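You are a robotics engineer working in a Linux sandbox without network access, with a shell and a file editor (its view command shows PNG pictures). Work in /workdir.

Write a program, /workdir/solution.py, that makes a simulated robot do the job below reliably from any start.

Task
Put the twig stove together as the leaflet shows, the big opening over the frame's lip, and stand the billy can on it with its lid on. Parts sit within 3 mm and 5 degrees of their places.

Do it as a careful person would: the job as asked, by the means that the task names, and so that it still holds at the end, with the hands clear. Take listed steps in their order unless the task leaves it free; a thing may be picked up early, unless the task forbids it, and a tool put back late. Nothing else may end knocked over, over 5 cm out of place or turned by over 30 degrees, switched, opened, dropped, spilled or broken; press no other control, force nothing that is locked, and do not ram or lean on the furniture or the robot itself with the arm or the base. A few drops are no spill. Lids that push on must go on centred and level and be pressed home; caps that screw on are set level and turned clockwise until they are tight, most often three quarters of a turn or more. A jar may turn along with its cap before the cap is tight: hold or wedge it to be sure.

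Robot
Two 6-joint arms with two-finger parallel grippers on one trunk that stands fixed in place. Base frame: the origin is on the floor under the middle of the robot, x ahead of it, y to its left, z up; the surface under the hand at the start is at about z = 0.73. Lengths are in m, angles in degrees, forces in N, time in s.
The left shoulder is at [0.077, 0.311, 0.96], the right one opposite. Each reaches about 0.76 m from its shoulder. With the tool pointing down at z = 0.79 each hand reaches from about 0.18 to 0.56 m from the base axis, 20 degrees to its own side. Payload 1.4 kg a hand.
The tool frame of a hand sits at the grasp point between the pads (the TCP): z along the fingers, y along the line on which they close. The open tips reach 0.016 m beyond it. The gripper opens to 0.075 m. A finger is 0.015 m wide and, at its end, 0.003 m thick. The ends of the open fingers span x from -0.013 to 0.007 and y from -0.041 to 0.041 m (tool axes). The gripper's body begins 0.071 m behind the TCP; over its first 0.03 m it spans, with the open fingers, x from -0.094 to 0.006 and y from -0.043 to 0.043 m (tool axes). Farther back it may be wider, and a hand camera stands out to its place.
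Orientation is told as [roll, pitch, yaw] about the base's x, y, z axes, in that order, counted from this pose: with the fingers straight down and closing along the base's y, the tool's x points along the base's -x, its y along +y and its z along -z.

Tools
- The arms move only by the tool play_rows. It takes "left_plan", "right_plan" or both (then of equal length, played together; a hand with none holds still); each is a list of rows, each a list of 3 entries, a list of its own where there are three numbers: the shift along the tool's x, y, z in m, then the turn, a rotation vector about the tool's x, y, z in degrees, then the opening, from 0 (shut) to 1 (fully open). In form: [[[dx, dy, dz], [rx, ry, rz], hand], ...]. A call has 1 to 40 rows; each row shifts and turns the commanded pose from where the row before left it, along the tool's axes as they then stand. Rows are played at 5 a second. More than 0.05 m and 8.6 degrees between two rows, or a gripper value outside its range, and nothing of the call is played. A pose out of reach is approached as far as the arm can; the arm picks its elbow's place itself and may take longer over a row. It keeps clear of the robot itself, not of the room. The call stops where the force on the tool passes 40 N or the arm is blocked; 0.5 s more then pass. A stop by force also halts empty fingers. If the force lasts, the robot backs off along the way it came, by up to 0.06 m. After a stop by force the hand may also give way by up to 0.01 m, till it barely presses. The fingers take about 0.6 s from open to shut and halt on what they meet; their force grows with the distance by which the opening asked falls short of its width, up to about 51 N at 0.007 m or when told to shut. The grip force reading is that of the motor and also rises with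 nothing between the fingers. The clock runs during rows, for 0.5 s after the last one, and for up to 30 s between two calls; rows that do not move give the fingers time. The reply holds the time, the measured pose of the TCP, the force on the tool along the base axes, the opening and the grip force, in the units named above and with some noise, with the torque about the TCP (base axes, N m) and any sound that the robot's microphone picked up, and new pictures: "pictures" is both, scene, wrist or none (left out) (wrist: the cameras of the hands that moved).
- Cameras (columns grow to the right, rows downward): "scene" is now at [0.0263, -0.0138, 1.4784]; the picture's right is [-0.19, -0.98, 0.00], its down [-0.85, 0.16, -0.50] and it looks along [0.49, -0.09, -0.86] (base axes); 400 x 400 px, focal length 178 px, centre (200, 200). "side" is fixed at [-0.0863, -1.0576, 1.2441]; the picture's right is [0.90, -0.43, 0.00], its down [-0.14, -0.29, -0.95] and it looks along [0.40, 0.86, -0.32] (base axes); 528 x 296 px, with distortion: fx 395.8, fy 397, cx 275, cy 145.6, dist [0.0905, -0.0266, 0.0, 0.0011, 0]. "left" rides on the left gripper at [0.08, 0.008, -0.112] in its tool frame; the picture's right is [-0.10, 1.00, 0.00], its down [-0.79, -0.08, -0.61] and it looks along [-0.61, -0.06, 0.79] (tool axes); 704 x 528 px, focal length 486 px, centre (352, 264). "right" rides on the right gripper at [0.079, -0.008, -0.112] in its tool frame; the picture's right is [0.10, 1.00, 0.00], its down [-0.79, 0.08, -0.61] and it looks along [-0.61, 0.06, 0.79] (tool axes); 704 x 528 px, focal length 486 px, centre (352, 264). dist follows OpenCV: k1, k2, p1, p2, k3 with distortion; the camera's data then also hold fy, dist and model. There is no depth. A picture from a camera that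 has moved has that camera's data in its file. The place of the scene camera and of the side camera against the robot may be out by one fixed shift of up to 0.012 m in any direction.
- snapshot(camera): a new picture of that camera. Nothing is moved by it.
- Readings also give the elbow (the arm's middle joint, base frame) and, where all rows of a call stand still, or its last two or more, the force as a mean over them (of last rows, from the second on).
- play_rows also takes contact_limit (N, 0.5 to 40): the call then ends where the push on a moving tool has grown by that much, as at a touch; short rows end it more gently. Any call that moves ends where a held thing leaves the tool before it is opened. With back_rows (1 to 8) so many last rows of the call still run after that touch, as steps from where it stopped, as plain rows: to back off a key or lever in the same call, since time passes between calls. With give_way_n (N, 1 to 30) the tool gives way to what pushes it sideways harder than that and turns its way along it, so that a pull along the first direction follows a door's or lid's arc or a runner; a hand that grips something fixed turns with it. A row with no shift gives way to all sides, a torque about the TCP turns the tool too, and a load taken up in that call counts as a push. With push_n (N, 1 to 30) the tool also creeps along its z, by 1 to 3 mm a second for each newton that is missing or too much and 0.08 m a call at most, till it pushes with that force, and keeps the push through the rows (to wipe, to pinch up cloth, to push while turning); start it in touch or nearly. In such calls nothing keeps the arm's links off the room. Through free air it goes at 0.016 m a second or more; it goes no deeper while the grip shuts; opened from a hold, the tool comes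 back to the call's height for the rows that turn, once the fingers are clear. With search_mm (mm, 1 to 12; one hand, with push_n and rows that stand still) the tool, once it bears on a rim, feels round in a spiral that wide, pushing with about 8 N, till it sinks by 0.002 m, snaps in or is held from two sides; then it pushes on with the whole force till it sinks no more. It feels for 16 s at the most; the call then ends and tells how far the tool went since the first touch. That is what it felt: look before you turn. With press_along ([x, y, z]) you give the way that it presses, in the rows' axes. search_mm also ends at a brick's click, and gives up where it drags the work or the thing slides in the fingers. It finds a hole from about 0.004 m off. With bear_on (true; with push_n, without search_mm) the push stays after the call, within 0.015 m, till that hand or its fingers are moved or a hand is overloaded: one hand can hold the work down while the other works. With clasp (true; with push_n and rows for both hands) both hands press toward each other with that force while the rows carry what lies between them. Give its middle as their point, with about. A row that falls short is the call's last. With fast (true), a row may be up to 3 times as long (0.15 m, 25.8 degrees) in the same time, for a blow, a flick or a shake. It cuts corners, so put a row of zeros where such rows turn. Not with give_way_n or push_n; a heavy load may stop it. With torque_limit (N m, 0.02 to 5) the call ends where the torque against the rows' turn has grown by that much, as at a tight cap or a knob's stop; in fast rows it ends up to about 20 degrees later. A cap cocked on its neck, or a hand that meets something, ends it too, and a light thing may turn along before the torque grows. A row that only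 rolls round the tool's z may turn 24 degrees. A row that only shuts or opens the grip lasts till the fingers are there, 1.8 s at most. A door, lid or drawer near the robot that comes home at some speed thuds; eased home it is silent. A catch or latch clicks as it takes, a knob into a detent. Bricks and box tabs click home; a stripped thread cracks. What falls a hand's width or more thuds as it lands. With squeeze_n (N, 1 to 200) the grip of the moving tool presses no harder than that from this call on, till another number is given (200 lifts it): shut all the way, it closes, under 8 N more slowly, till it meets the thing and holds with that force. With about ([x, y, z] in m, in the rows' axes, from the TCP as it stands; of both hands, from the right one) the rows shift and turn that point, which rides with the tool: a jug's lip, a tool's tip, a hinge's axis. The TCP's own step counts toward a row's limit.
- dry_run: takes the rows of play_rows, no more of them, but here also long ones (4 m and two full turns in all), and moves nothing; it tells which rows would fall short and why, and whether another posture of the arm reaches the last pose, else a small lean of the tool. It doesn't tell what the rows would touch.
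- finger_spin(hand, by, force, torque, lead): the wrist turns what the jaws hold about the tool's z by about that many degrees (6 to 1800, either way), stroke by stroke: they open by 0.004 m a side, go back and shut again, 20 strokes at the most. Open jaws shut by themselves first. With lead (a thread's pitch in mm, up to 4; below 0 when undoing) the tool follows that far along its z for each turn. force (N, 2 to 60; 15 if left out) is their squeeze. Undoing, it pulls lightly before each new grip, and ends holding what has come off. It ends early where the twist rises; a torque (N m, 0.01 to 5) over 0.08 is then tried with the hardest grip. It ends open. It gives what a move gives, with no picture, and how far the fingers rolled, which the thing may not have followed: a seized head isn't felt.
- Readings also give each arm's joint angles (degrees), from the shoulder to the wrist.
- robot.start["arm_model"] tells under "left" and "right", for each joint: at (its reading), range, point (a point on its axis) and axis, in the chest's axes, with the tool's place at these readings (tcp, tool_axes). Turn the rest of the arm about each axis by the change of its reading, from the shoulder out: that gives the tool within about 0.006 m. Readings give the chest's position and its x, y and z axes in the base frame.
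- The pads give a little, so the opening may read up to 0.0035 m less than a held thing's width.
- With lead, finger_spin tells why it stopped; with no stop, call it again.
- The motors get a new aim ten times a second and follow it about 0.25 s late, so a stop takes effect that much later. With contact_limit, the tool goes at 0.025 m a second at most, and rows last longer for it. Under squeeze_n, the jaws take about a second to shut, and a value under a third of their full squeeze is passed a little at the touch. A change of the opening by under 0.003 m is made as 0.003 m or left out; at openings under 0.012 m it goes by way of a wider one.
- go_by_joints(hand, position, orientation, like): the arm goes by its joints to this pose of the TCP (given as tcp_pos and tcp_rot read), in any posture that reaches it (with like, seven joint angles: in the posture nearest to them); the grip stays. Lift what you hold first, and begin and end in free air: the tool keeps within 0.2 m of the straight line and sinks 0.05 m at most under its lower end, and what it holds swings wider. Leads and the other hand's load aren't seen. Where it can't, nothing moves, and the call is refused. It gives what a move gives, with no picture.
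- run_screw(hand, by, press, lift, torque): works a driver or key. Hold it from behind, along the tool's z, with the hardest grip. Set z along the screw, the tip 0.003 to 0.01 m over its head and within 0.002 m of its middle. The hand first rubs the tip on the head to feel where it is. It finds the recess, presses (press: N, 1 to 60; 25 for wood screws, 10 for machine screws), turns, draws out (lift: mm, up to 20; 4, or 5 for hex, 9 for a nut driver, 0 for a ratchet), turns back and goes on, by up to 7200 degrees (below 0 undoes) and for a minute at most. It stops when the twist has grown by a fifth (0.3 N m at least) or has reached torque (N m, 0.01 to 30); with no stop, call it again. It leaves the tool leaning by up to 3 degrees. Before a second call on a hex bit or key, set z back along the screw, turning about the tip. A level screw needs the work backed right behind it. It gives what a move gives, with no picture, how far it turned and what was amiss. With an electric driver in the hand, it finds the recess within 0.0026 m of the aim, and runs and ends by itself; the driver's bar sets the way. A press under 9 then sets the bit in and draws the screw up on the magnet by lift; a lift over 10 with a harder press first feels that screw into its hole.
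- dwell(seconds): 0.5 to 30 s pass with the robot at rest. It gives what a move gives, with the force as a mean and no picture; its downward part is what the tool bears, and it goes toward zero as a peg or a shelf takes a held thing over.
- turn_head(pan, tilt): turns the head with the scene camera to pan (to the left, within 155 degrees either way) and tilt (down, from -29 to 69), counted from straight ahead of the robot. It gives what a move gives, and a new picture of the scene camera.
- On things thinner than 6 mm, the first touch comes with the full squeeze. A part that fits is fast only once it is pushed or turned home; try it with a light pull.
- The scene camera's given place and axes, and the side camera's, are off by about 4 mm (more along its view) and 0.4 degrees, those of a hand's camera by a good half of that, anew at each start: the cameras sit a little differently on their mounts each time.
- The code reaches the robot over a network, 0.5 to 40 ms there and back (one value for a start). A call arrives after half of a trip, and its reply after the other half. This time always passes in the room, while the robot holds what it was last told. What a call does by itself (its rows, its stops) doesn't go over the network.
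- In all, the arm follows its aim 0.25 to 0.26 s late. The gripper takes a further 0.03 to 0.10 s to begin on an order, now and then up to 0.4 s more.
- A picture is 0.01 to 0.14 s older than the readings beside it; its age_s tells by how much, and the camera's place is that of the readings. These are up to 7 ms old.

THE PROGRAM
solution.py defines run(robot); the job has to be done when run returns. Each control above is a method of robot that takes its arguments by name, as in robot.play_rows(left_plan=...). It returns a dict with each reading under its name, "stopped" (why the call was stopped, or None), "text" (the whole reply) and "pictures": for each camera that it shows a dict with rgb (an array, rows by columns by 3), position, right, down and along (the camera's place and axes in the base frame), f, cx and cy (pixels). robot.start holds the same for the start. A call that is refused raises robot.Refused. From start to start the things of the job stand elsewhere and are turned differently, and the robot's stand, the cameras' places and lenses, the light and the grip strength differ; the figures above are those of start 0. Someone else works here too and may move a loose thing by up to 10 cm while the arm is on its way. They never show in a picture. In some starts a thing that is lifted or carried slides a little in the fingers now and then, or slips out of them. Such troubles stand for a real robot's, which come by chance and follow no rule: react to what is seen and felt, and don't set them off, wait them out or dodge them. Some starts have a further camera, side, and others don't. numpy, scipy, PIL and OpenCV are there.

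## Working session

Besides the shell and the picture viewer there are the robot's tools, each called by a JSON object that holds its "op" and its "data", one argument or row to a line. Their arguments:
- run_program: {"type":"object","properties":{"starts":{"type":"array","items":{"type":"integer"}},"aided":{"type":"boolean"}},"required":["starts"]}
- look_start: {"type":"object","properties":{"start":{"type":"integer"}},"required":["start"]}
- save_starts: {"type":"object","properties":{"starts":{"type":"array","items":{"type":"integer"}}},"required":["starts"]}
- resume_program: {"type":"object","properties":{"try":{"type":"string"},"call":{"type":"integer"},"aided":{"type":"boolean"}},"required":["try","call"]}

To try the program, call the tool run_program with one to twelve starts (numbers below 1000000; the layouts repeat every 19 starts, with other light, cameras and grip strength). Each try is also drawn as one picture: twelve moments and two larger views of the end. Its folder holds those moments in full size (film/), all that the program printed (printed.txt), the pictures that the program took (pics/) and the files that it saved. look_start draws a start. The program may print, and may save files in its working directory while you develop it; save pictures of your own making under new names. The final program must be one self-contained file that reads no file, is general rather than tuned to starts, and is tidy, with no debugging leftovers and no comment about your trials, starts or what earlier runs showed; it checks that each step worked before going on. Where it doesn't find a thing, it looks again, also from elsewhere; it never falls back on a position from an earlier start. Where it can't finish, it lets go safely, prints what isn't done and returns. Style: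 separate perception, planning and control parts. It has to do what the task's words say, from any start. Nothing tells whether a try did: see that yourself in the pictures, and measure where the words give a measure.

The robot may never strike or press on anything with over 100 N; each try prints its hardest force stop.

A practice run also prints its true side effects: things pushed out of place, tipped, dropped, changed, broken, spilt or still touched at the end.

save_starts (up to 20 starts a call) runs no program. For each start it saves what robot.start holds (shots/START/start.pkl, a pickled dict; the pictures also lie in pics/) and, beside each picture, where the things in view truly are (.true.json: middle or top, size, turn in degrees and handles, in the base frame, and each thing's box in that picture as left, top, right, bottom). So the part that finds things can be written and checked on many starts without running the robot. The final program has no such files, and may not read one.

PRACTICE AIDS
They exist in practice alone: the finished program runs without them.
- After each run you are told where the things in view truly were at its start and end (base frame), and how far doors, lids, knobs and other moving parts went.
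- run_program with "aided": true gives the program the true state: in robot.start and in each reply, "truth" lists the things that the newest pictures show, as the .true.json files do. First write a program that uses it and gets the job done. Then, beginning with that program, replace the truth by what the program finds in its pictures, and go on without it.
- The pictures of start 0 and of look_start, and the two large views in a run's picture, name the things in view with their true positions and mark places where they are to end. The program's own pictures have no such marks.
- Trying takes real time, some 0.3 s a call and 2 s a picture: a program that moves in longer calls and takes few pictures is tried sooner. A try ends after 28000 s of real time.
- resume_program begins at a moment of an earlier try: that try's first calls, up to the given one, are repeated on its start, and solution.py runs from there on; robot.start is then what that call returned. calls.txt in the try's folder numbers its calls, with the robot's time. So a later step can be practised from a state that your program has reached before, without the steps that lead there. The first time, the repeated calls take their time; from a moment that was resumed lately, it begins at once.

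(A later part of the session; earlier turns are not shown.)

```bash
cd /workdir; cat src/04* src/05*; cat dev/hook.py; cat dev/s.sh dev/ed.py
```

```text
# ======================================================================================================
# Perception: fitting edge models to one picture
# ======================================================================================================

Edges = namedtuple('Edges', 'points pixels normals slopes')
Fit = namedtuple('Fit', 'pose information pull share count merit')      # share of its points that meet an edge
NO_FIT = Fit(None, None, None, 0.0, 0, -np.inf)

ORIENTATIONS = 8
EDGE_NOISE, MODEL_ERROR = 0.65, 0.2 * MM             # in pixels, and on the thing
NEAREST = 0.06
INDEPENDENT_POINTS = 40
CHANCE_HITS = 0.3


def camera_pose(picture):
    u, _, v = np.linalg.svd(np.array([picture['right'], picture['down'], picture['along']]).T)
    return pose(u @ v, picture['position'])


def project(picture, points):
    """Pixels of points that are given in the camera's axes."""
    depth = np.maximum(points[..., 2:], 0.01)
    return points[..., :2] / depth * picture['f'] + (picture['cx'] - 0.5, picture['cy'] - 0.5)


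def free_view(picture, mount, opening):
    """The part of a hand camera's picture that its own gripper leaves free."""
    free = np.ones(picture['rgb'].shape[:2], np.uint8)
    finger = np.array([(8, -1, 17), (-9, -1, 17), (8, 4, 17), (-9, 4, 17), (9, 13, -40), (9, 25, -66),
                       (9, -1, -66), (-60, -1, -66), (-60, 25, -66)]) * MM + (0, opening * FULL_OPENING / 2, 0)
    body = np.array(list(itertools.product((-90, 9), (-48, 48), (-66, -110)))) * MM
    for part in (finger, finger * (1, -1, 1), body):
        corners = project(picture, apply(inverse(mount), part))
        cv2.fillConvexPoly(free, cv2.convexHull(corners.astype(np.int32)), 0)
    return cv2.erode(free, np.ones((13, 13), np.uint8), borderValue=0) > 0


def visible_edges(picture, free, place, members, blocked):
    """The edge points that a camera sees of a rigid group.

    place is the group's pose in the camera's axes, members are (shape, pose in the group), and blocked
    tells for points in the camera's axes whether something else hides them.
    """
    eye = inverse(place)[:3, 3]
    outlines = [shape.outline(apply(inverse(at), eye)) for shape, at in members]
    points = np.vstack([apply(at, p) for (p, _), (_, at) in zip(outlines, members)])
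    directions = np.vstack([d @ at[:3, :3].T for (_, d), (_, at) in zip(outlines, members)])
    seen = apply(place, points)
    pixels = project(picture, seen)
    tangents = project(picture, apply(place, points + directions * MM)) - pixels
    lengths = np.linalg.norm(tangents, axis=1) + 1e-9
    keep = ((seen[:, 2] > NEAREST) & (lengths * seen[:, 2] > 0.25 * MM * picture['f'])
            & (pixels > 0).all(1) & (pixels < free.shape[::-1]).all(1))
    keep[keep] = free[pixels[keep, 1].astype(int), pixels[keep, 0].astype(int)]
    for shape, at in members:
        keep[keep] = ~shape.hides(apply(inverse(at), eye), apply(inverse(at), points[keep]))
    keep[keep] = ~blocked(seen[keep])
    normals = tangents[keep, ::-1] * (-1, 1) / lengths[keep, None]
    seen = seen[keep]
    across = np.column_stack([normals, -(normals * seen[:, :2]).sum(1) / seen[:, 2]]) * picture['f'] / seen[:, 2:]
    across = across @ place[:3, :3]
    slopes = np.hstack([across, np.cross(points[keep], across)])
    return Edges(points[keep], pixels[keep], normals, slopes)


def edge_information(slopes, weights):
    """Weights of edge points as measurements; neighbours share their errors, so they count for less."""
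    variances = EDGE_NOISE ** 2 + ((MODEL_ERROR * slopes[:, :3]) ** 2).sum(1)
    weights = weights * min(1, INDEPENDENT_POINTS / (weights.sum() + 1e-9)) / variances
    return slopes.T @ (slopes * weights[:, None]), weights


class Photo:
    """A hand camera's picture, prepared for finding edge models in it."""

    def __init__(self, picture, free):
        self.picture, self.free = picture, free
        image = picture['rgb'].astype(np.float32)
        self.image = cv2.GaussianBlur(np.log(image + 0.35 * np.median(image)), (0, 0), 0.7)
        self.random = np.random.default_rng(0)
        self.levels = self._edge_maps()

    def _edge_maps(self):
        """How edge-like each pixel is for each orientation, at four degrees of blur."""
        gx, gy = (cv2.Sobel(self.image, cv2.CV_32F, *order, scale=1 / 8) for order in ((1, 0), (0, 1)))
        xx, xy, yy = (cv2.blur(cv2.transform(g, np.full((1, 3), 1 / 3)), (3, 3)) for g in (gx * gx, gx * gy, gy * gy))
        angles = np.arange(ORIENTATIONS) * np.pi / ORIENTATIONS
        across = [np.sqrt(np.maximum(c * c * xx + 2 * c * s * xy + s * s * yy, 0))
                  for c, s in zip(np.cos(angles).tolist(), np.sin(angles).tolist())]
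        pyramids = []
        for k in range(ORIENTATIONS):
            strength = np.maximum(across[k] - across[k - ORIENTATIONS // 2], 0) * self.free
            pyramid = [strength / (strength + 0.03)]
            for _ in range(3):
                pyramid.append(cv2.pyrDown(pyramid[-1]))
            pyramids.append([np.pad(cv2.GaussianBlur(m, (0, 0), 0.7) - 0.7 * cv2.GaussianBlur(m, (0, 0), 3), 1)
                             for m in pyramid])
        return [np.array(maps) for maps in zip(*pyramids)]

    def _scores(self, edges, places, level):
        maps = self.levels[level]
        bins = np.round(np.arctan2(edges.normals[:, 1], edges.normals[:, 0]) / np.pi * ORIENTATIONS).astype(int)
        pixels = project(self.picture, apply(places.astype(np.float32), edges.points.astype(np.float32)))
        cells = np.clip(pixels / 2 ** level + 1.5, 0, np.array(maps.shape[:0:-1]) - 1).astype(int)
        return maps[bins % ORIENTATIONS, cells[..., 1], cells[..., 0]].mean(1)

    def _draw(self, covariance, count):
        return self.random.normal(size=(count, 6)) @ np.linalg.cholesky(covariance).T

    def _search(self, edges, place, covariance, modes):
        """Poses near place at which the edges fit well, with their scores: a coarse to fine random search."""
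        total = len(edges.points)
        edges = Edges(*(column[::max(1, total // 130)] for column in edges))
        metric = edges.slopes.T @ edges.slopes / len(edges.points)
        prior = np.linalg.inv(covariance)
        start = int(np.clip(np.log2(np.sqrt(np.trace(metric @ covariance)) / 2.5), 0, 2))
        volume = np.sqrt(np.linalg.det(np.eye(6) + covariance @ metric / 4 ** start))
        motions = self._draw(covariance, int(np.clip(30 * volume, 300, 6000)))
        motions = motions[np.argsort(-self._scores(edges, place @ twist(motions), start))]
        found = []
        while len(motions) and len(found) < modes:
            best, apart = motions[:1], motions - motions[0]
            motions = motions[((apart @ metric) * apart).sum(1) > 4 ** (start + 1)]
            for level in (start, start, max(start - 1, 0), max(start - 1, 0), 0):
                steps = self._draw(np.linalg.inv(metric / 4 ** level / 0.7 + prior), 160)
                trials = np.vstack([best, best[np.arange(160) % len(best)] + steps])
                scores = self._scores(edges, place @ twist(trials), level) - 0.002 * ((trials @ prior) * trials).sum(1)
                best = trials[np.argsort(-scores)[:8]]
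            found.append((scores.max() * np.sqrt(total), place @ twist(best[0])))
        return found

    def _nearest_edges(self, edges, blur):
        """For each edge point the offset to the picture's nearest edge, and that edge's weight."""
        span = np.arange(-int(2.5 * blur) - 1.5, int(2.5 * blur) + 1.6, 0.5)
        profile = 0
        for along in range(-2, 3):
            centres = edges.pixels + along * edges.normals[:, ::-1] * (-1, 1)
            grid = (centres[:, None] + span[:, None] * edges.normals[:, None]).astype(np.float32)
            profile = profile + cv2.remap(self.image, grid, None, cv2.INTER_LINEAR, borderMode=cv2.BORDER_REPLICATE)
        slope = np.sqrt((((profile[:, 2:] - profile[:, :-2]) / 5) ** 2).mean(2))
        before, middle, after, span = slope[:, :-2], slope[:, 1:-1], slope[:, 2:], span[2:-2]
        merit = np.minimum(middle, 0.08) * (middle >= before) * (middle > after) * np.exp(-0.5 * (span / blur) ** 2)
        peak = np.arange(len(merit)), merit.argmax(1)
        vertex = 0.25 * (before - after)[peak] / ((before - 2 * middle + after)[peak] - 1e-9)
        weights = np.clip((middle[peak] - 0.007) / 0.025, 0, 1) * (merit[peak] > 0)
        return span[peak[1]] + np.clip(vertex, -0.5, 0.5), weights

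    def _refine(self, edges_at, place, expected, covariance):
        prior = np.linalg.inv(covariance)
        for blur in (2.0, 1.4, 1.0, 1.0):
            edges = edges_at(place)
            if len(edges.points) < 12:
                return NO_FIT
            offsets, strengths = self._nearest_edges(edges, blur)
            motion, back = np.zeros(6), motion_between(place, expected)
            for _ in range(4):
                misses = offsets - edges.slopes @ motion
                information, weights = edge_information(edges.slopes, strengths / (1 + (misses / (0.5 * blur)) ** 2))
                motion = np.linalg.solve(information + prior, edges.slopes.T @ (weights * offsets) + prior @ back)
            place = place @ twist(motion)
        misses = offsets - edges.slopes @ motion
        hits = strengths * (abs(misses) < 1)
        merit = (hits - CHANCE_HITS).sum() - back @ prior @ back
        return Fit(place, information, edges.slopes.T @ (weights * misses), hits.mean(), len(hits), merit)

    def match(self, members, guesses, covariance, blocked):
        """The best fit of a rigid group near any of the guessed poses (camera's axes)."""
        def edges_at(place):
            return visible_edges(self.picture, self.free, place, members, blocked)

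        found = []
        for guess in guesses:
            edges = edges_at(guess)
            if len(edges.points) >= 12:
                modes = 6 if len(guesses) == 1 else 2
                found += [(*mode, guess) for mode in self._search(edges, guess, covariance, modes)]
        found.sort(key=lambda mode: -mode[0])
        fits = [self._refine(edges_at, place, guess, covariance) for _, place, guess in found[:2 + len(guesses) // 3]]
        return max(fits, key=lambda fit: fit.merit, default=NO_FIT)



# ======================================================================================================
# Perception: likely places of a thing in the head camera's picture
# ======================================================================================================

Tint = namedtuple('Tint', 'mean scatter')            # log brightness, red over green, green over blue
Blob = namedtuple('Blob', 'tint height radius')

BENCH_TINT = Tint((0, 0, 0), (0.13, 0.017, 0.022))
IRON = Tint((-0.42, -0.01, -0.04), (0.13, 0.017, 0.025))
RUST = Tint((-0.29, 0.04, -0.03), (0.14, 0.02, 0.025))
TAN = Tint((-0.21, 0.08, 0.17), (0.2, 0.03, 0.06))
GREEN = Tint((-0.35, -0.16, 0.16), (0.22, 0.07, 0.07))

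CELL = 5 * MM
BENCH_GRID = np.stack(np.meshgrid(np.arange(0.2, 0.8, CELL), np.arange(-0.56, 0.56, CELL), indexing='ij'), -1)


def bench_colours(picture, height):
    """For each cell of the bench the colour that shows at that height over it, against the bench's own."""
    points = np.dstack([BENCH_GRID, np.full(BENCH_GRID.shape[:2], BENCH_Z + height)])
    pixels = project(picture, apply(inverse(camera_pose(picture)), points)).astype(np.float32)
    image = cv2.remap(picture['rgb'].astype(np.float32), pixels, None, cv2.INTER_LINEAR)
    red, green, blue = np.moveaxis(np.log(cv2.GaussianBlur(image, (0, 0), 1) + 8), -1, 0)
    colours = np.dstack([(red + green + blue) / 3, red - green, green - blue])
    return colours - np.median(colours[(abs(BENCH_GRID - (0.48, 0)) < (0.17, 0.35)).all(-1)], 0)


def likeness(colours, tint):
    return np.exp(-0.5 * (((colours - tint.mean) / tint.scatter) ** 2).sum(-1))


def free_to_the_left(picture, outline):
    """The y up to which the bench is bare to the left of the things that have these outline points."""
    eye = np.array(picture['position'])
    shadow = eye + (outline - eye) * (BENCH_Z - eye[2]) / (outline[:, 2:] - eye[2])
    x, y = np.moveaxis(BENCH_GRID, -1, 0)
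    strip = (y > shadow[:, 1].max() + 20 * MM) & (abs(x - 0.51) < 0.14)
    coloured = np.linalg.norm(bench_colours(picture, 0)[..., 1:], axis=-1) > 0.08
    taken = (coloured & strip).sum(0) >= 3
    return y[0, taken.argmax() if taken.any() else -1] - 10 * MM


def likely_place(picture, blob, tints, taken):
    """The bench point at which a blob of these tints stands out most; taken are (point, radius) to skip."""
    colours = bench_colours(picture, blob.height)
    own = np.max([likeness(colours, tint) for tint in tints], 0)
    share = own / (own + likeness(colours, BENCH_TINT) + 0.03)
    distance = np.hypot(*np.mgrid[-30:31, -30:31]) * CELL
    disc, ring = distance < blob.radius, abs(distance - 1.5 * blob.radius - 10 * MM) < 10 * MM
    score = cv2.filter2D(share, -1, disc / disc.sum() - ring / ring.sum())
    for point, radius in taken:
        score[np.linalg.norm(BENCH_GRID - point, axis=-1) < radius] = -1
    return BENCH_GRID[np.unravel_index(score.argmax(), score.shape)]


# ---- development hook (not part of the final program) ----
import pickle, time, traceback
np.set_printoptions(suppress=True, precision=1, linewidth=200)
LOG = []; T0 = time.time(); DEPTH = [0]; TRUTH = [None]; MOVES = []; NPIC = [0]
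def say(*a): print('%4.0f' % (time.time() - T0), ' ' * DEPTH[0], *a, flush=True)
def show(x):
    if isinstance(x, Thing): return x.name
    if isinstance(x, Arm): return x.side
    if isinstance(x, Stroke): return f'{x.thing.name} by {x.arm.side}/{x.handle.name} m{x.merit:.0f} d{(x.goal - x.thing.pose)[:2, 3] / MM} r{yaw_of(inverse(x.thing.pose) @ x.goal):.0f} lift {x.lift}'
    if isinstance(x, float): return '%.1f' % (x * 1000)
    if isinstance(x, np.ndarray) and x.shape == (4, 4): return 'tilt%.0f' % (180 - tilt_of(x)) if x[2, 2] < 0 else 'at%s' % (x[:3, 3] / MM).round()
    return ''
def traced(cls, name, after=None):
    f = getattr(cls, name)
    def g(self, *a, **k):
        say(name, *[show(x) for x in a]); DEPTH[0] += 1
        try:
            r = f(self, *a, **k)
            if after: after(self, r, *a)
            return r
        finally: DEPTH[0] -= 1
    setattr(cls, name, g)
def true_err(part, base, seat):
    names = {'frame': 'stove frame', 'grate': 'fire grate', 'lid': 'billy lid'}; off = {'frame': (0, -18, 50), 'billy can': (20.5, 0, 34), 'grate': (0, 0, 18.8), 'lid': (0, 0, 15), 'pot bar': (0, 0, 9)}
    def tp(t):
        c = [x for x in TRUTH[0] or [] if x['name'] == names.get(t.name, t.name)]
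        if not c: return None
        x = min(c, key=lambda x: np.linalg.norm(x['centre'] - apply(t.pose, np.array(off.get(t.name, (0, 0, 50))) * MM)))
        return shift(*x['centre']) @ turn('z', x['yaw']) @ shift(*(-MM * np.array(off.get(t.name, (0, 0, 50))))), x['tilt']
    p, b = tp(part), tp(base)
    if p is None or b is None: return ''
    l = inverse(b[0] @ seat) @ p[0]; return f'TRUE {l[:3, 3] / MM} yaw {(yaw_of(l) + 90) % 180 - 90:.0f} tilt {p[1]}'
def err(self, r, arm, part, base, seat, *a):
    e = seat_error(part, base, seat); say('= err', e[:3] / MM, e[3:] / DEG, true_err(part, base, seat))
traced(Scout, 'find'); traced(Pilot, 'hover'); traced(Scout, 'relocate'); traced(Builder, 'put_back'); traced(Builder, 'leave')
traced(Builder, 'inspect', lambda s, r: [err(s, r, None, p, s.kit.step_of(p).base, q) for p, q in list(s.seats.items())])
_b = World.bed
def b(self, part, base, seat, play):
    r = _b(self, part, base, seat, play); say('bed', r, seat_error(part, base, seat)[:3] / MM); return r
World.bed = b
_sf = Drive.set_fingers
def sf(self, o):
    _sf(self, o)
    if not o: say('width %.1f' % (self.width / MM))
Drive.set_fingers = sf
for n in ('pick', 'shift_thing', 'grasp'): traced(Fitter, n)
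traced(Fitter, 'place', lambda s, r, arm, part, step, seat: err(s, r, arm, part, step.base, seat))
for n in ('align', 'lower'): traced(Fitter, n, err)
_si = Sighting.__init__
def si(self, world, arm, picture):
    _si(self, world, arm, picture); NPIC[0] += 1
    self.rec = dict(n=NPIC[0], side=arm.side, openings=[a.opening for a in world.arms], pic={**picture, 'rgb': cv2.imencode('.jpg', picture['rgb'], [1, 93])[1]}, opening=arm.opening, mount=arm.mount, fits=[], truth=TRUTH[0], t=time.time() - T0); LOG.append(self.rec); keep(self)
def keep(self):
    w = self.world
    self.rec.update(cam=self.arm.camera.pose, poses=[(t.name, t.pose, t.root.lost) for t in w.things], joints=[a.joints for a in w.arms], errors=[a.errors for a in w.arms], tools=[a.tool.pose for a in w.arms])
Sighting.__init__ = si
_m = Photo.match; LAST = []
def m(self, members, guesses, cov, blocked):
    r = _m(self, members, guesses, cov, blocked); LAST.append(r); return r
Photo.match = m
def spied(name):
    f = getattr(Sighting, name)
    def g(self, x):
        LAST.clear(); t = x[0] if isinstance(x, list) else x; was = self._in_camera(t); r = f(self, x); keep(self)
        if LAST:
            d = motion_between(was, self._in_camera(t))
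            self.rec['fits'].append(f"{t.name.split()[-1]}{'*' if isinstance(x, list) and len(x) > 1 else ''}:" + '/'.join('%.2f' % q.share for q in LAST) + f"n{LAST[0].count}" + (f' d{np.linalg.norm(d[:3]) / MM:.1f},{np.linalg.norm(d[3:]) / DEG:.1f}' if name != 'mark_turn' and r > 0 else f' ({r and round(float(r), 1)})'))
            if name != 'follow': say('#%d' % self.rec['n'], self.arm.side[0], name, self.rec['fits'][-1])
        return r
    setattr(Sighting, name, g)
for n in ('follow', 'search', 'mark_turn'): spied(n)
_c = Sighting.check
def c(self, focus):
    r = _c(self, focus); say('#%d' % self.rec['n'], self.arm.side[0], ' | '.join(self.rec['fits'])); return r
Sighting.check = c
_s = Drive.settle
def s(self, goal, body, tol, tries=7):
    n = len(MOVES); r = _s(self, goal, body, tol, tries)
    if len(MOVES) > n: say('settle', len(MOVES) - n, 'moves -> %.1f' % (r / MM))
    return r
Drive.settle = s
_d = Drive.descend
def d(self, seat, body, low, stride, stall=None):
    out = []; g = self.glide
    def gl(goal, b, touching=False): g(goal, b, touching); out.append('%.1f,%.1f/%.0f' % (*((inverse(seat) @ b.pose)[:2, 3] / MM), (b.pose[2, 3] - goal[2, 3]) / MM))
    self.glide = gl
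    try: _d(self, seat, body, low, stride, stall)
    finally: del self.glide; say('descend to %.0f:' % (low / MM), *out)
Drive.descend = d
_f = Drive.follow
def f(self, path, pace, touching=False):
    b = dict(side=self.arm.side, q0=self.arm.read, c0=backward(self.arm.side, self.command)[0], aim=path[-1] - self.arm.error_at(path[-1]), n=len(path), touching=touching, lag=self.lag, held=bool(self.world.held(self.arm)))
    _f(self, path, pace, touching); MOVES.append(dict(b, q1=self.arm.read, c1=backward(self.arm.side, self.command)[0], pic=NPIC[0], reply=REPLY[0]))
Drive.follow = f
REPLY = [None]
class Spy:
    def __init__(self, robot): self.r = robot; self.start = robot.start; self.Refused = robot.Refused
    def __getattr__(self, n):
        def g(**k):
            r = getattr(self.r, n)(**k)
            if r.get('truth'):
                old = {x['name']: x['centre'] for x in TRUTH[0] or []}; TRUTH[0] = r['truth']
                for x in r['truth']:
                    if x['name'] in ('stove frame', 'plate holder', 'bar rest') and x['name'] in old and np.linalg.norm(np.subtract(old[x['name']], x['centre'])) > .0025: say('TRUE move of', x['name'], np.subtract(x['centre'], old[x['name']]) / MM, x['yaw'])
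            if n == 'play_rows': REPLY[0] = {a: b for a, b in r.items() if a not in ('pictures', 'truth', 'text')}
            if n == 'turn_head': LOG.append(dict(head=r['pictures']['scene']))
            if r.get('stopped'): say('TEXT', r['text'][:600].replace('\n', ' / '))
            if r.get('stopped') or 'sound' in r.get('text', '') or 'heard' in r.get('text', ''): say('!!', r.get('stopped'), [l for l in r['text'].split('\n') if 'sound' in l or 'heard' in l])
            return r
        return g
_run = run
def run(robot):
    try: _run(Spy(robot))
    except Exception: say(traceback.format_exc())
    finally: say('end'); pickle.dump((LOG, MOVES), open('log.pkl', 'wb'))

_adv = Builder.advance
def adv(self):
    try: _adv(self)
    finally: pickle.dump((LOG, MOVES), open('log.pkl', 'wb'))
Builder.advance = adv
#!/bin/sh
# short log
grep -E "^Try|^Not|^Could|^The|!!|TRUE move|^ *[0-9]+  (pick|place|shift_thing|relocate|put_back|inspect|leave|find|end)|^ *[0-9]+   = err|Traceback|Error|width" /workdir/runs/$1/printed.txt | cut -c1-${2:-150} | awk '/= err/{l=$0;next} {if(l)print l; l=""; print}'
def sub(f,a,b):
    f='/workdir/'+f
    import glob
    f=glob.glob(f+'*')[0] if not f.endswith('.py') else f
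    s=open(f).read(); assert s.count(a)==1,(f,a,s.count(a)); open(f,'w').write(s.replace(a,b))
def between(f,a,b,new):
    import glob
    f='/workdir/'+f
    f=glob.glob(f+'*')[0] if not f.endswith('.py') else f
    s=open(f).read(); assert s.count(a)==1,(f,a,s.count(a)); i=s.index(a); j=s.index(b,i+1) if b else len(s); open(f,'w').write(s[:i]+new+s[j:])
```

```bash
cd /workdir; ls runs | tail -12; cat dev/m2.py; sed -n 1,140p runs/016_start1/printed.txt | cut -c1-190
```

```text
010_start34
010_start35
010_start36
011_start8
012_start8
013_start8
014_start8
015_start8
016_start0
016_start1
016_start15
016_start2
from lib import *
np.set_printoptions(precision=2,floatmode='fixed',sign=' ')
for run in sys.argv[1:]:
    L,M=mont.load(run);del L
    pickle.dump(M,open(f'/tmp/M_{run}.pkl','wb'))
    for side in (LEFT,RIGHT):
        m=[x for x in M if x['side']==side and not x['touching']]
        if len(m)<20: continue
        dq=np.array([x['q1']-x['q0'] for x in m])/DEG;lag=np.array([x['c1']-x['q1'] for x in m])/DEG;lev=np.array([gravity_levers(side,x['q1']) for x in m])
        print(run,side,len(m))
        for j in range(6):
            o=f'  j{j}'
            for lo,hi in((.15,.5),(.5,1.5),(1.5,5),(5,200)):
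                k=(abs(dq[:,j])>lo)&(abs(dq[:,j])<hi)&(abs(lag[:,j])<4)
                if k.sum()<6: continue
                A=np.column_stack([np.sign(dq[k,j]),lev[k,j],np.ones(k.sum())]);c=np.linalg.solve(A.T@A+np.diag([0,.002,.01]),A.T@lag[k,j]);o+=f' | n{k.sum():3d} f{c[0]:5.2f} g{c[1]:5.1f} c{c[2]:5.2f} sd{(lag[k,j]-A@c).std():.2f}'
            print(o)
   4  find frame
  13   #1 l search frame:0.86n774 d17.6,72.0
  13   #1 l mark_turn frame:0.89n85 (-0.1)
  19   #2 l mark_turn frame:0.73n93 (-0.4)
  19   #2 l frame:0.82n876 d4.7,1.0 | frame:0.73n93 (-0.4) | frame:0.82n876 d0.2,0.4
  19  find lid
  21   #3 r search lid:0.89n164 d11.7,1.3
  21   #3 r lid:0.89n164 d11.7,1.3 | lid:0.89n165 d0.0,0.4
  21  find billy can
  25   #4 r search can:0.74n345 d11.9,109.9
  25   #4 r mark_turn can:0.61n63 (-0.0)
  28   #5 r mark_turn can:0.89n42 (0.8)
  29   #5 r can:0.84n342 d0.8,0.4 | can:0.89n42 (0.8) | can:0.83n342 d0.1,0.7 | frame:0.83n305 d12.3,1.5
  29  find plate holder
  36   #6 l search holder:0.82n673 d16.8,107.2
  37   #6 l holder:0.82n673 d16.8,107.2 | holder*:0.82n673 d0.1,0.0 | holder:0.90n150 d0.0,0.1 | plate:0.68n44 d0.0,0.0 | plate:0.79n184 d0.1,0.2 | plate:0.81n184 d0.1,0.2 | plate:0.83n112 d
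  37  find bar rest
  42   #7 l search rest:0.91n414 d10.2,122.4
  43   #7 l rest:0.91n414 d10.2,122.4 | rest*:0.91n414 d0.2,0.0 | rest:0.94n146 d0.2,0.1 | bar:0.90n131 d0.2,0.2 | bar:0.91n137 d0.2,0.1 | frame:0.77n247 d11.0,1.1 | lid:0.69n65 d7.6,0.4 | c
  43  find grate
  53   #8 r search grate:0.79n880 d7.9,83.1
  54   #8 r grate:0.79n880 d7.9,83.1 | grate:0.79n880 d0.1,0.0 | frame:0.79n58 d2.7,0.2 | lid:0.73n132 d2.1,0.3 | can:0.75n192 d1.9,0.5 | rest*:0.82n324 d0.1,0.0
  94  shift_thing frame by right/frame m14 d[-72. -48.] r-40 lift 0.0
  94   grasp right frame tilt28
  94    hover right tilt28 66.0 533.3
 110    #9 r frame:0.92n623 d1.5,0.4
 111    settle 1 moves -> 0.9
 112    #10 r frame:0.93n646 d0.2,0.1
 115    settle 2 moves -> 1.1
 117    width 14.1
 123   TRUE move of stove frame [-56. -40.   0.] -111.0
 127   TRUE move of stove frame [-7.  0.  0.] -111.0
 128   settle 3 moves -> 5.5
 133  relocate frame 
 141   #11 l frame:0.92n837 d3.9,0.1 | lid:0.85n119 d0.8,0.0 | can:0.75n338 d0.6,0.2 | rest*:0.91n323 d0.4,0.0 | grate:0.86n834 d1.2,0.1
 142  pick right grate tilt28
 142   grasp right grate tilt28
 142    hover right tilt28 30.0 373.3
 147    #12 r grate:0.89n564 d3.5,0.0 | frame:0.82n471 d1.7,0.2 | lid:0.89n40 d0.7,0.1 | can:0.77n167 d0.2,0.1 | rest*:0.84n150 d0.1,0.0
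 149    settle 3 moves -> 1.1
 151    #13 r grate:0.87n767 d0.6,0.1 | frame:0.81n316 d0.2,0.1 | lid:0.92n53 d0.4,0.1 | can:0.69n134 d0.6,0.1 | rest*:0.84n121 d0.1,0.0
 152    settle 1 moves -> 0.4
 154    settle 2 moves -> 1.3
 155    width 6.5
 157   #14 r grate:0.89n699 d1.5,0.2 | frame:0.85n324 d2.5,0.2 | lid:0.90n60 d0.3,0.1 | can:0.90n48 d0.2,0.1 | rest*:0.83n119 d0.1,0.0
 157  place right grate  at[ 0.  0. 12.]
 157   hover right tilt28 100.0 0.0
 178   #15 l frame:0.86n733 d8.2,0.2 | grate:0.85n797 d0.9,0.3 | lid:0.80n88 d0.2,0.1 | can:0.83n151 d0.7,0.1 | holder*:0.76n59 d2.2,0.1 | rest*:0.83n349 d0.1,0.0
 180   #16 r frame:0.81n284 d0.6,0.0 | grate:0.91n699 d0.2,0.1 | can:0.82n123 d0.2,0.1
 180   align right grate frame at[ 0.  0. 12.] 88.0
 182    settle 1 moves -> 1.3
 186    descend to 96: -0.1,-0.2/1 -0.9,0.7/-2 -1.3,0.4/-1 -0.3,-0.1/-2
 187    #17 l frame:0.86n674 d0.3,0.1 | grate:0.83n811 d0.3,0.2 | lid:0.75n87 d0.2,0.1 | can:0.74n112 d0.4,0.1 | holder*:0.79n58 d0.9,0.0 | rest*:0.78n352 d0.1,0.0
 190    #18 r frame:0.79n187 d0.9,0.1 | grate:0.90n701 d0.1,0.1 | can:0.85n143 d0.3,0.3
 193    descend to 90: -0.4,0.0/1 0.8,-1.2/-0 -0.3,1.0/-3
 193    = err [-0.3  1.  89.1] [ 0.1  0.2 -0.1] TRUE [-0.8  0.6 87.2] yaw 0 tilt 0
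 193   lower right grate frame at[ 0.  0. 12.] 66.0 4.0
 200    descend to 66: 0.3,0.2/2 0.2,2.3/-1 0.6,0.4/4 1.0,-0.4/5 0.7,0.5/7 0.3,-0.0/6 0.1,1.0/5
 202    #19 l frame:0.83n596 d0.3,0.0 | grate:0.80n787 d1.1,0.2 | lid:0.81n117 d0.1,0.0 | can:0.63n159 d0.6,0.1 | holder*:0.80n58 d0.6,0.0 | rest*:0.79n352 d0.1,0.0
 204    #20 r frame:0.84n224 d0.6,0.1 | grate:0.91n689 d0.1,0.1 | can:0.87n119 d0.0,0.1
 204    = err [-0.1  2.2 65.6] [-0.  -0.1  0.1] TRUE [ 0.1  0.9 64.2] yaw 0 tilt 0
 204   lower right grate frame at[ 0.  0. 12.] -4.0 12.0 18.0
 215    descend to -4: 0.8,-0.3/7 -1.3,0.7/5 1.5,-2.3/10 -0.3,-0.6/7 1.7,-1.5/9 0.7,-0.3/8 0.1,-1.1/15 0.3,-1.5/22
 217    #21 l frame:0.85n662 d0.5,0.1 | grate:0.87n758 d0.9,0.2 | lid:0.70n48 d0.1,0.0 | can:0.78n39 d0.2,0.0 | holder*:0.78n58 d0.4,0.0 | rest*:0.86n342 d0.1,0.0
 220    #22 r frame:0.86n517 d0.6,0.1 | grate:0.86n687 d0.1,0.2
 220    = err [ 0.9 -0.4  1.3] [-0.3 -0.1  0.1] TRUE [ 0.8 -1.   0.2] yaw 0 tilt 0
 220   bed True [ 0.8 -0.4  1.1]
 223   bed True [ 0.6 -0.3  0.2]
 226   #23 l frame*:0.80n1500 d0.5,0.1 | frame:0.88n706 d0.3,0.1 | grate:0.90n792 d1.0,0.3 | lid:0.76n82 d0.3,0.0 | can:0.76n113 d0.4,0.0 | holder*:0.77n58 d0.3,0.0 | rest*:0.82n350 d0.1,0.0
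 229   #24 r frame*:0.84n1186 d0.7,0.0 | frame:0.86n412 d0.3,0.0 | grate:0.88n775 d0.5,0.2 | can:0.80n49 d0.2,0.0
 229   = err [ 1.  -1.   0.7] [-0.2  0.   0.1] TRUE [ 0.8 -1.   0.2] yaw 0 tilt 0
 230  pick left vent plate tilt43
 230   grasp left vent plate tilt43
 230    hover left tilt43 34.0 320.0
 234    #25 l holder*:0.76n386 d1.9,0.1 | plate:0.72n132 d0.0,0.0 | frame*:0.79n1318 d0.7,0.1 | lid:0.71n126 d1.2,0.1 | can:0.77n111 d0.9,0.2 | rest*:0.81n241 d0.2,0.0
 235    settle 1 moves -> 1.3
 237    #26 l holder*:0.78n438 d0.9,0.1 | plate:0.65n156 d0.0,0.0 | frame*:0.81n1274 d0.7,0.1 | lid:0.64n116 d0.2,0.1 | can:0.80n99 d0.8,1.0 | rest*:0.84n178 d0.2,0.0
Trying again: the fingers did not get round the vent plate.
 241  relocate vent plate 
 246   #27 l holder*:0.75n935 d1.6,0.2 | plate:0.85n210 d1.2,0.2 | frame*:0.79n1174 d1.6,0.2 | rest*:0.83n77 d0.5,0.1
 247  pick left vent plate tilt43
 247   grasp left vent plate tilt43
 247    hover left tilt43 34.0 320.0
 253    #28 l holder*:0.68n343 d0.9,0.1 | plate:0.69n105 d0.0,0.0 | frame*:0.82n1365 d0.6,0.1 | lid:0.54/0.54n124 d0.6,0.1 | can:0.77n96 d0.5,0.2 | rest*:0.83n298 d0.1,0.0
 254    settle 1 moves -> 1.4
 257    #29 l holder*:0.61/0.63n425 d0.2,0.0 | plate:0.55n150 d0.0,0.0 | frame*:0.78n1296 d0.2,0.0 | lid:0.63n116 d0.8,0.1 | can:0.72n99 d0.5,0.2 | rest*:0.85n193 d0.2,0.0
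 259    settle 2 moves -> 1.0
 261    settle 2 moves -> 1.0
 264    width 2.3
 269   #30 l plate:0.81n77 d0.0,0.0 | frame*:0.80n1342 d1.2,0.1 | can:0.74n146 d1.0,0.1 | holder*:0.75n301 d0.7,0.1 | rest*:0.89n154 d0.2,0.0
 269  place left vent plate  at[-52.   0.  12.]
 269   hover left tilt43 100.0 0.0
 303   #31 l frame*:0.94n181 d4.4,0.3 | frame:0.94n179 d1.4,0.1 | plate:0.59n87 d0.0,0.0 | can:0.90n60 d2.3,0.4
 305   #32 r frame*:0.84n1487 d5.1,0.6 | frame:0.86n616 d1.1,0.2 | plate:0.78n290 d0.9,0.3 | holder*:0.80n219 d1.2,0.2 | rest*:0.92n102 d0.3,0.0
 305   align left vent plate frame at[-52.   0.  12.] 88.0
 309    settle 2 moves -> 0.6
 311    descend to 96: -0.9,-0.1/-1
 312    #33 r frame*:0.85n1485 d0.0,0.0 | frame:0.86n634 d0.1,0.1 | plate:0.82n286 d1.2,0.2 | holder*:0.80n219 d0.4,0.1 | rest*:0.95n103 d0.2,0.0
 316    descend to 90: -0.4,0.3/-2 -0.4,-0.1/1
 316    = err [-0.4 -0.1 91.4] [-0.   0.2  0.1] TRUE [ 0.9 -0.8 91. ] yaw 0 tilt 0
 316   lower left vent plate frame at[-52.   0.  12.] 66.0 4.0
 328    descend to 66: 1.9,-0.9/2 0.7,0.4/3 1.2,0.1/6 -0.5,0.8/9 1.1,1.3/13 1.3,-0.3/17 4.1,-0.6/22
 329    #34 l frame*:0.94n108 d1.2,0.1 | frame:0.94n108 d0.4,0.1 | plate:0.65n92 d0.0,0.0
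 332    #35 r frame*:0.86n1483 d0.1,0.0 | frame:0.87n631 d0.1,0.0 | plate:0.88n279 d0.5,0.1 | holder*:0.83n219 d0.2,0.0 | rest*:0.90n104 d0.1,0.0
 332    = err [ 5.2 -1.2 86.8] [-0.3 -1.4 -0.1] TRUE [ 5.4 -1.3 87. ] yaw 0 tilt 1
 332   align left vent plate frame at[-52.   0.  12.] 88.0
 338    settle 2 moves -> 2.4
 340    descend to 96: 0.6,-0.4/-1 -3.4,0.7/-11
 342    #36 l frame*:0.97n127 d0.4,0.0 | frame:0.97n127 d0.4,0.1 | plate:0.60n95 d0.0,0.0
 344    #37 r frame*:0.87n1488 d0.0,0.0 | frame:0.87n636 d0.1,0.0 | plate:0.81n285 d0.3,0.1 | holder*:0.82n220 d0.1,0.0 | rest*:0.93n103 d0.2,0.0
 349    settle 2 moves -> 0.5
 353    descend to 96: -1.3,-0.3/3 -0.4,0.4/5 3.3,-1.4/7 -1.4,-0.6/-3
 354    #38 l frame*:0.96n109 d0.3,0.0 | frame:0.96n109 d0.3,0.1 | plate:0.62n94 d0.0,0.0
 357    #39 r frame*:0.86n1489 d0.0,0.0 | frame:0.85n637 d0.1,0.0 | plate:0.83n285 d0.2,0.0 | holder*:0.83n222 d0.1,0.0 | rest*:0.93n106 d0.1,0.0
 359    descend to 90: -0.1,-0.0/-3
 359    = err [-0.1 -0.  87.9] [0.  0.1 0. ] TRUE [ 0.9 -0.8 87. ] yaw 0 tilt 0
 359   lower left vent plate frame at[-52.   0.  12.] 66.0 4.0
 364    descend to 66: -0.6,1.2/-2 -1.0,-0.3/-2 -0.1,0.7/-0 -1.1,0.5/-5
 365    #40 l frame*:0.91n196 d0.6,0.1 | frame:0.91n196 d0.4,0.0 | plate:0.79n85 d0.0,0.0
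 368    #41 r frame*:0.86n1476 d0.1,0.0 | frame:0.85n622 d0.1,0.0 | plate:0.83n258 d0.4,0.1 | holder*:0.82n223 d0.1,0.0 | rest*:0.95n107 d0.1,0.0
 368    = err [-0.7 -0.1 66.1] [ 0.1 -0.1 -0.1] TRUE [-0.4 -0.2 66. ] yaw 0 tilt 0
 368   lower left vent plate frame at[-52.   0.  12.] -4.0 12.0 18.0
 390    descend to -4: -0.8,-0.3/-3 -0.3,-0.2/6 -0.1,0.4/10 -0.6,0.7/9 -0.6,0.5/11 -0.2,1.3/10 1.4,1.1/14 2.5,0.7/18 2.1,-0.7/22
 391    #42 l frame*:0.87n679 d1.4,0.1 | frame:0.95n292 d1.0,0.3
 394    #43 r frame*:0.86n1414 d0.5,0.1 | frame:0.89n569 d1.1,0.2 | plate:0.74n106 d0.2,0.3 | holder*:0.87n99 d0.1,0.0 | rest*:0.96n110 d0.2,0.0
 394    = err [ 1.7  0.  -0.4] [ 0.2 -0.5 -0.1] TRUE [-0.4  0.4  0. ] yaw 0 tilt 0
 394   bed True [ 1.4 -0.  -0.2]
 399   settle 1 moves -> 1.0
 404   descend to 2: -0.0,0.3/1 0.0,0.0/1 -0.3,-0.4/1
 404   lower left vent plate frame at[-52.   0.  12.] -4.0 4.0
 414    descend to -4: 0.3,-0.6/2 0.6,-0.4/6 0.5,-0.8/9 0.5,-0.8/13 0.7,-0.5/17 0.5,-0.5/20
 416    #44 l frame*:0.85n678 d0.6,0.1 | frame:0.90n300 d0.4,0.1
 419    #45 r frame*:0.86n1418 d0.1,0.0 | frame:0.86n567 d0.3,0.0 | plate:0.74n106 d0.6,0.2 | holder*:0.87n101 d0.1,0.0 | rest*:0.94n109 d0.2,0.0
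 419    = err [ 0.7 -0.3 -0.1] [-0.1 -0.2 -0. ] TRUE [ 0.  -0.5  0. ] yaw 1 tilt 0
 419   bed True [ 0.6 -0.2 -0.1]
 426   bed True [ 0.3 -0.  -0. ]
 427   #46 l frame*:0.82n386 d1.1,0.1 | frame:0.97n250 d1.2,0.1 | plate:0.76n122 d0.0,0.0
 429   #47 r frame*:0.83n1577 d0.0,0.0 | frame:0.84n570 d0.2,0.0 | plate:0.86n155 d0.3,0.1 | holder*:0.85n193 d0.1,0.0 | rest*:0.91n109 d0.2,0.0
 429   = err [ 0.1 -0.2 -0.2] [ 0.  -0.  -0.1] TRUE [ 0.  -0.5  0. ] yaw 0 tilt 0
 430  pick right vent plate tilt43
```

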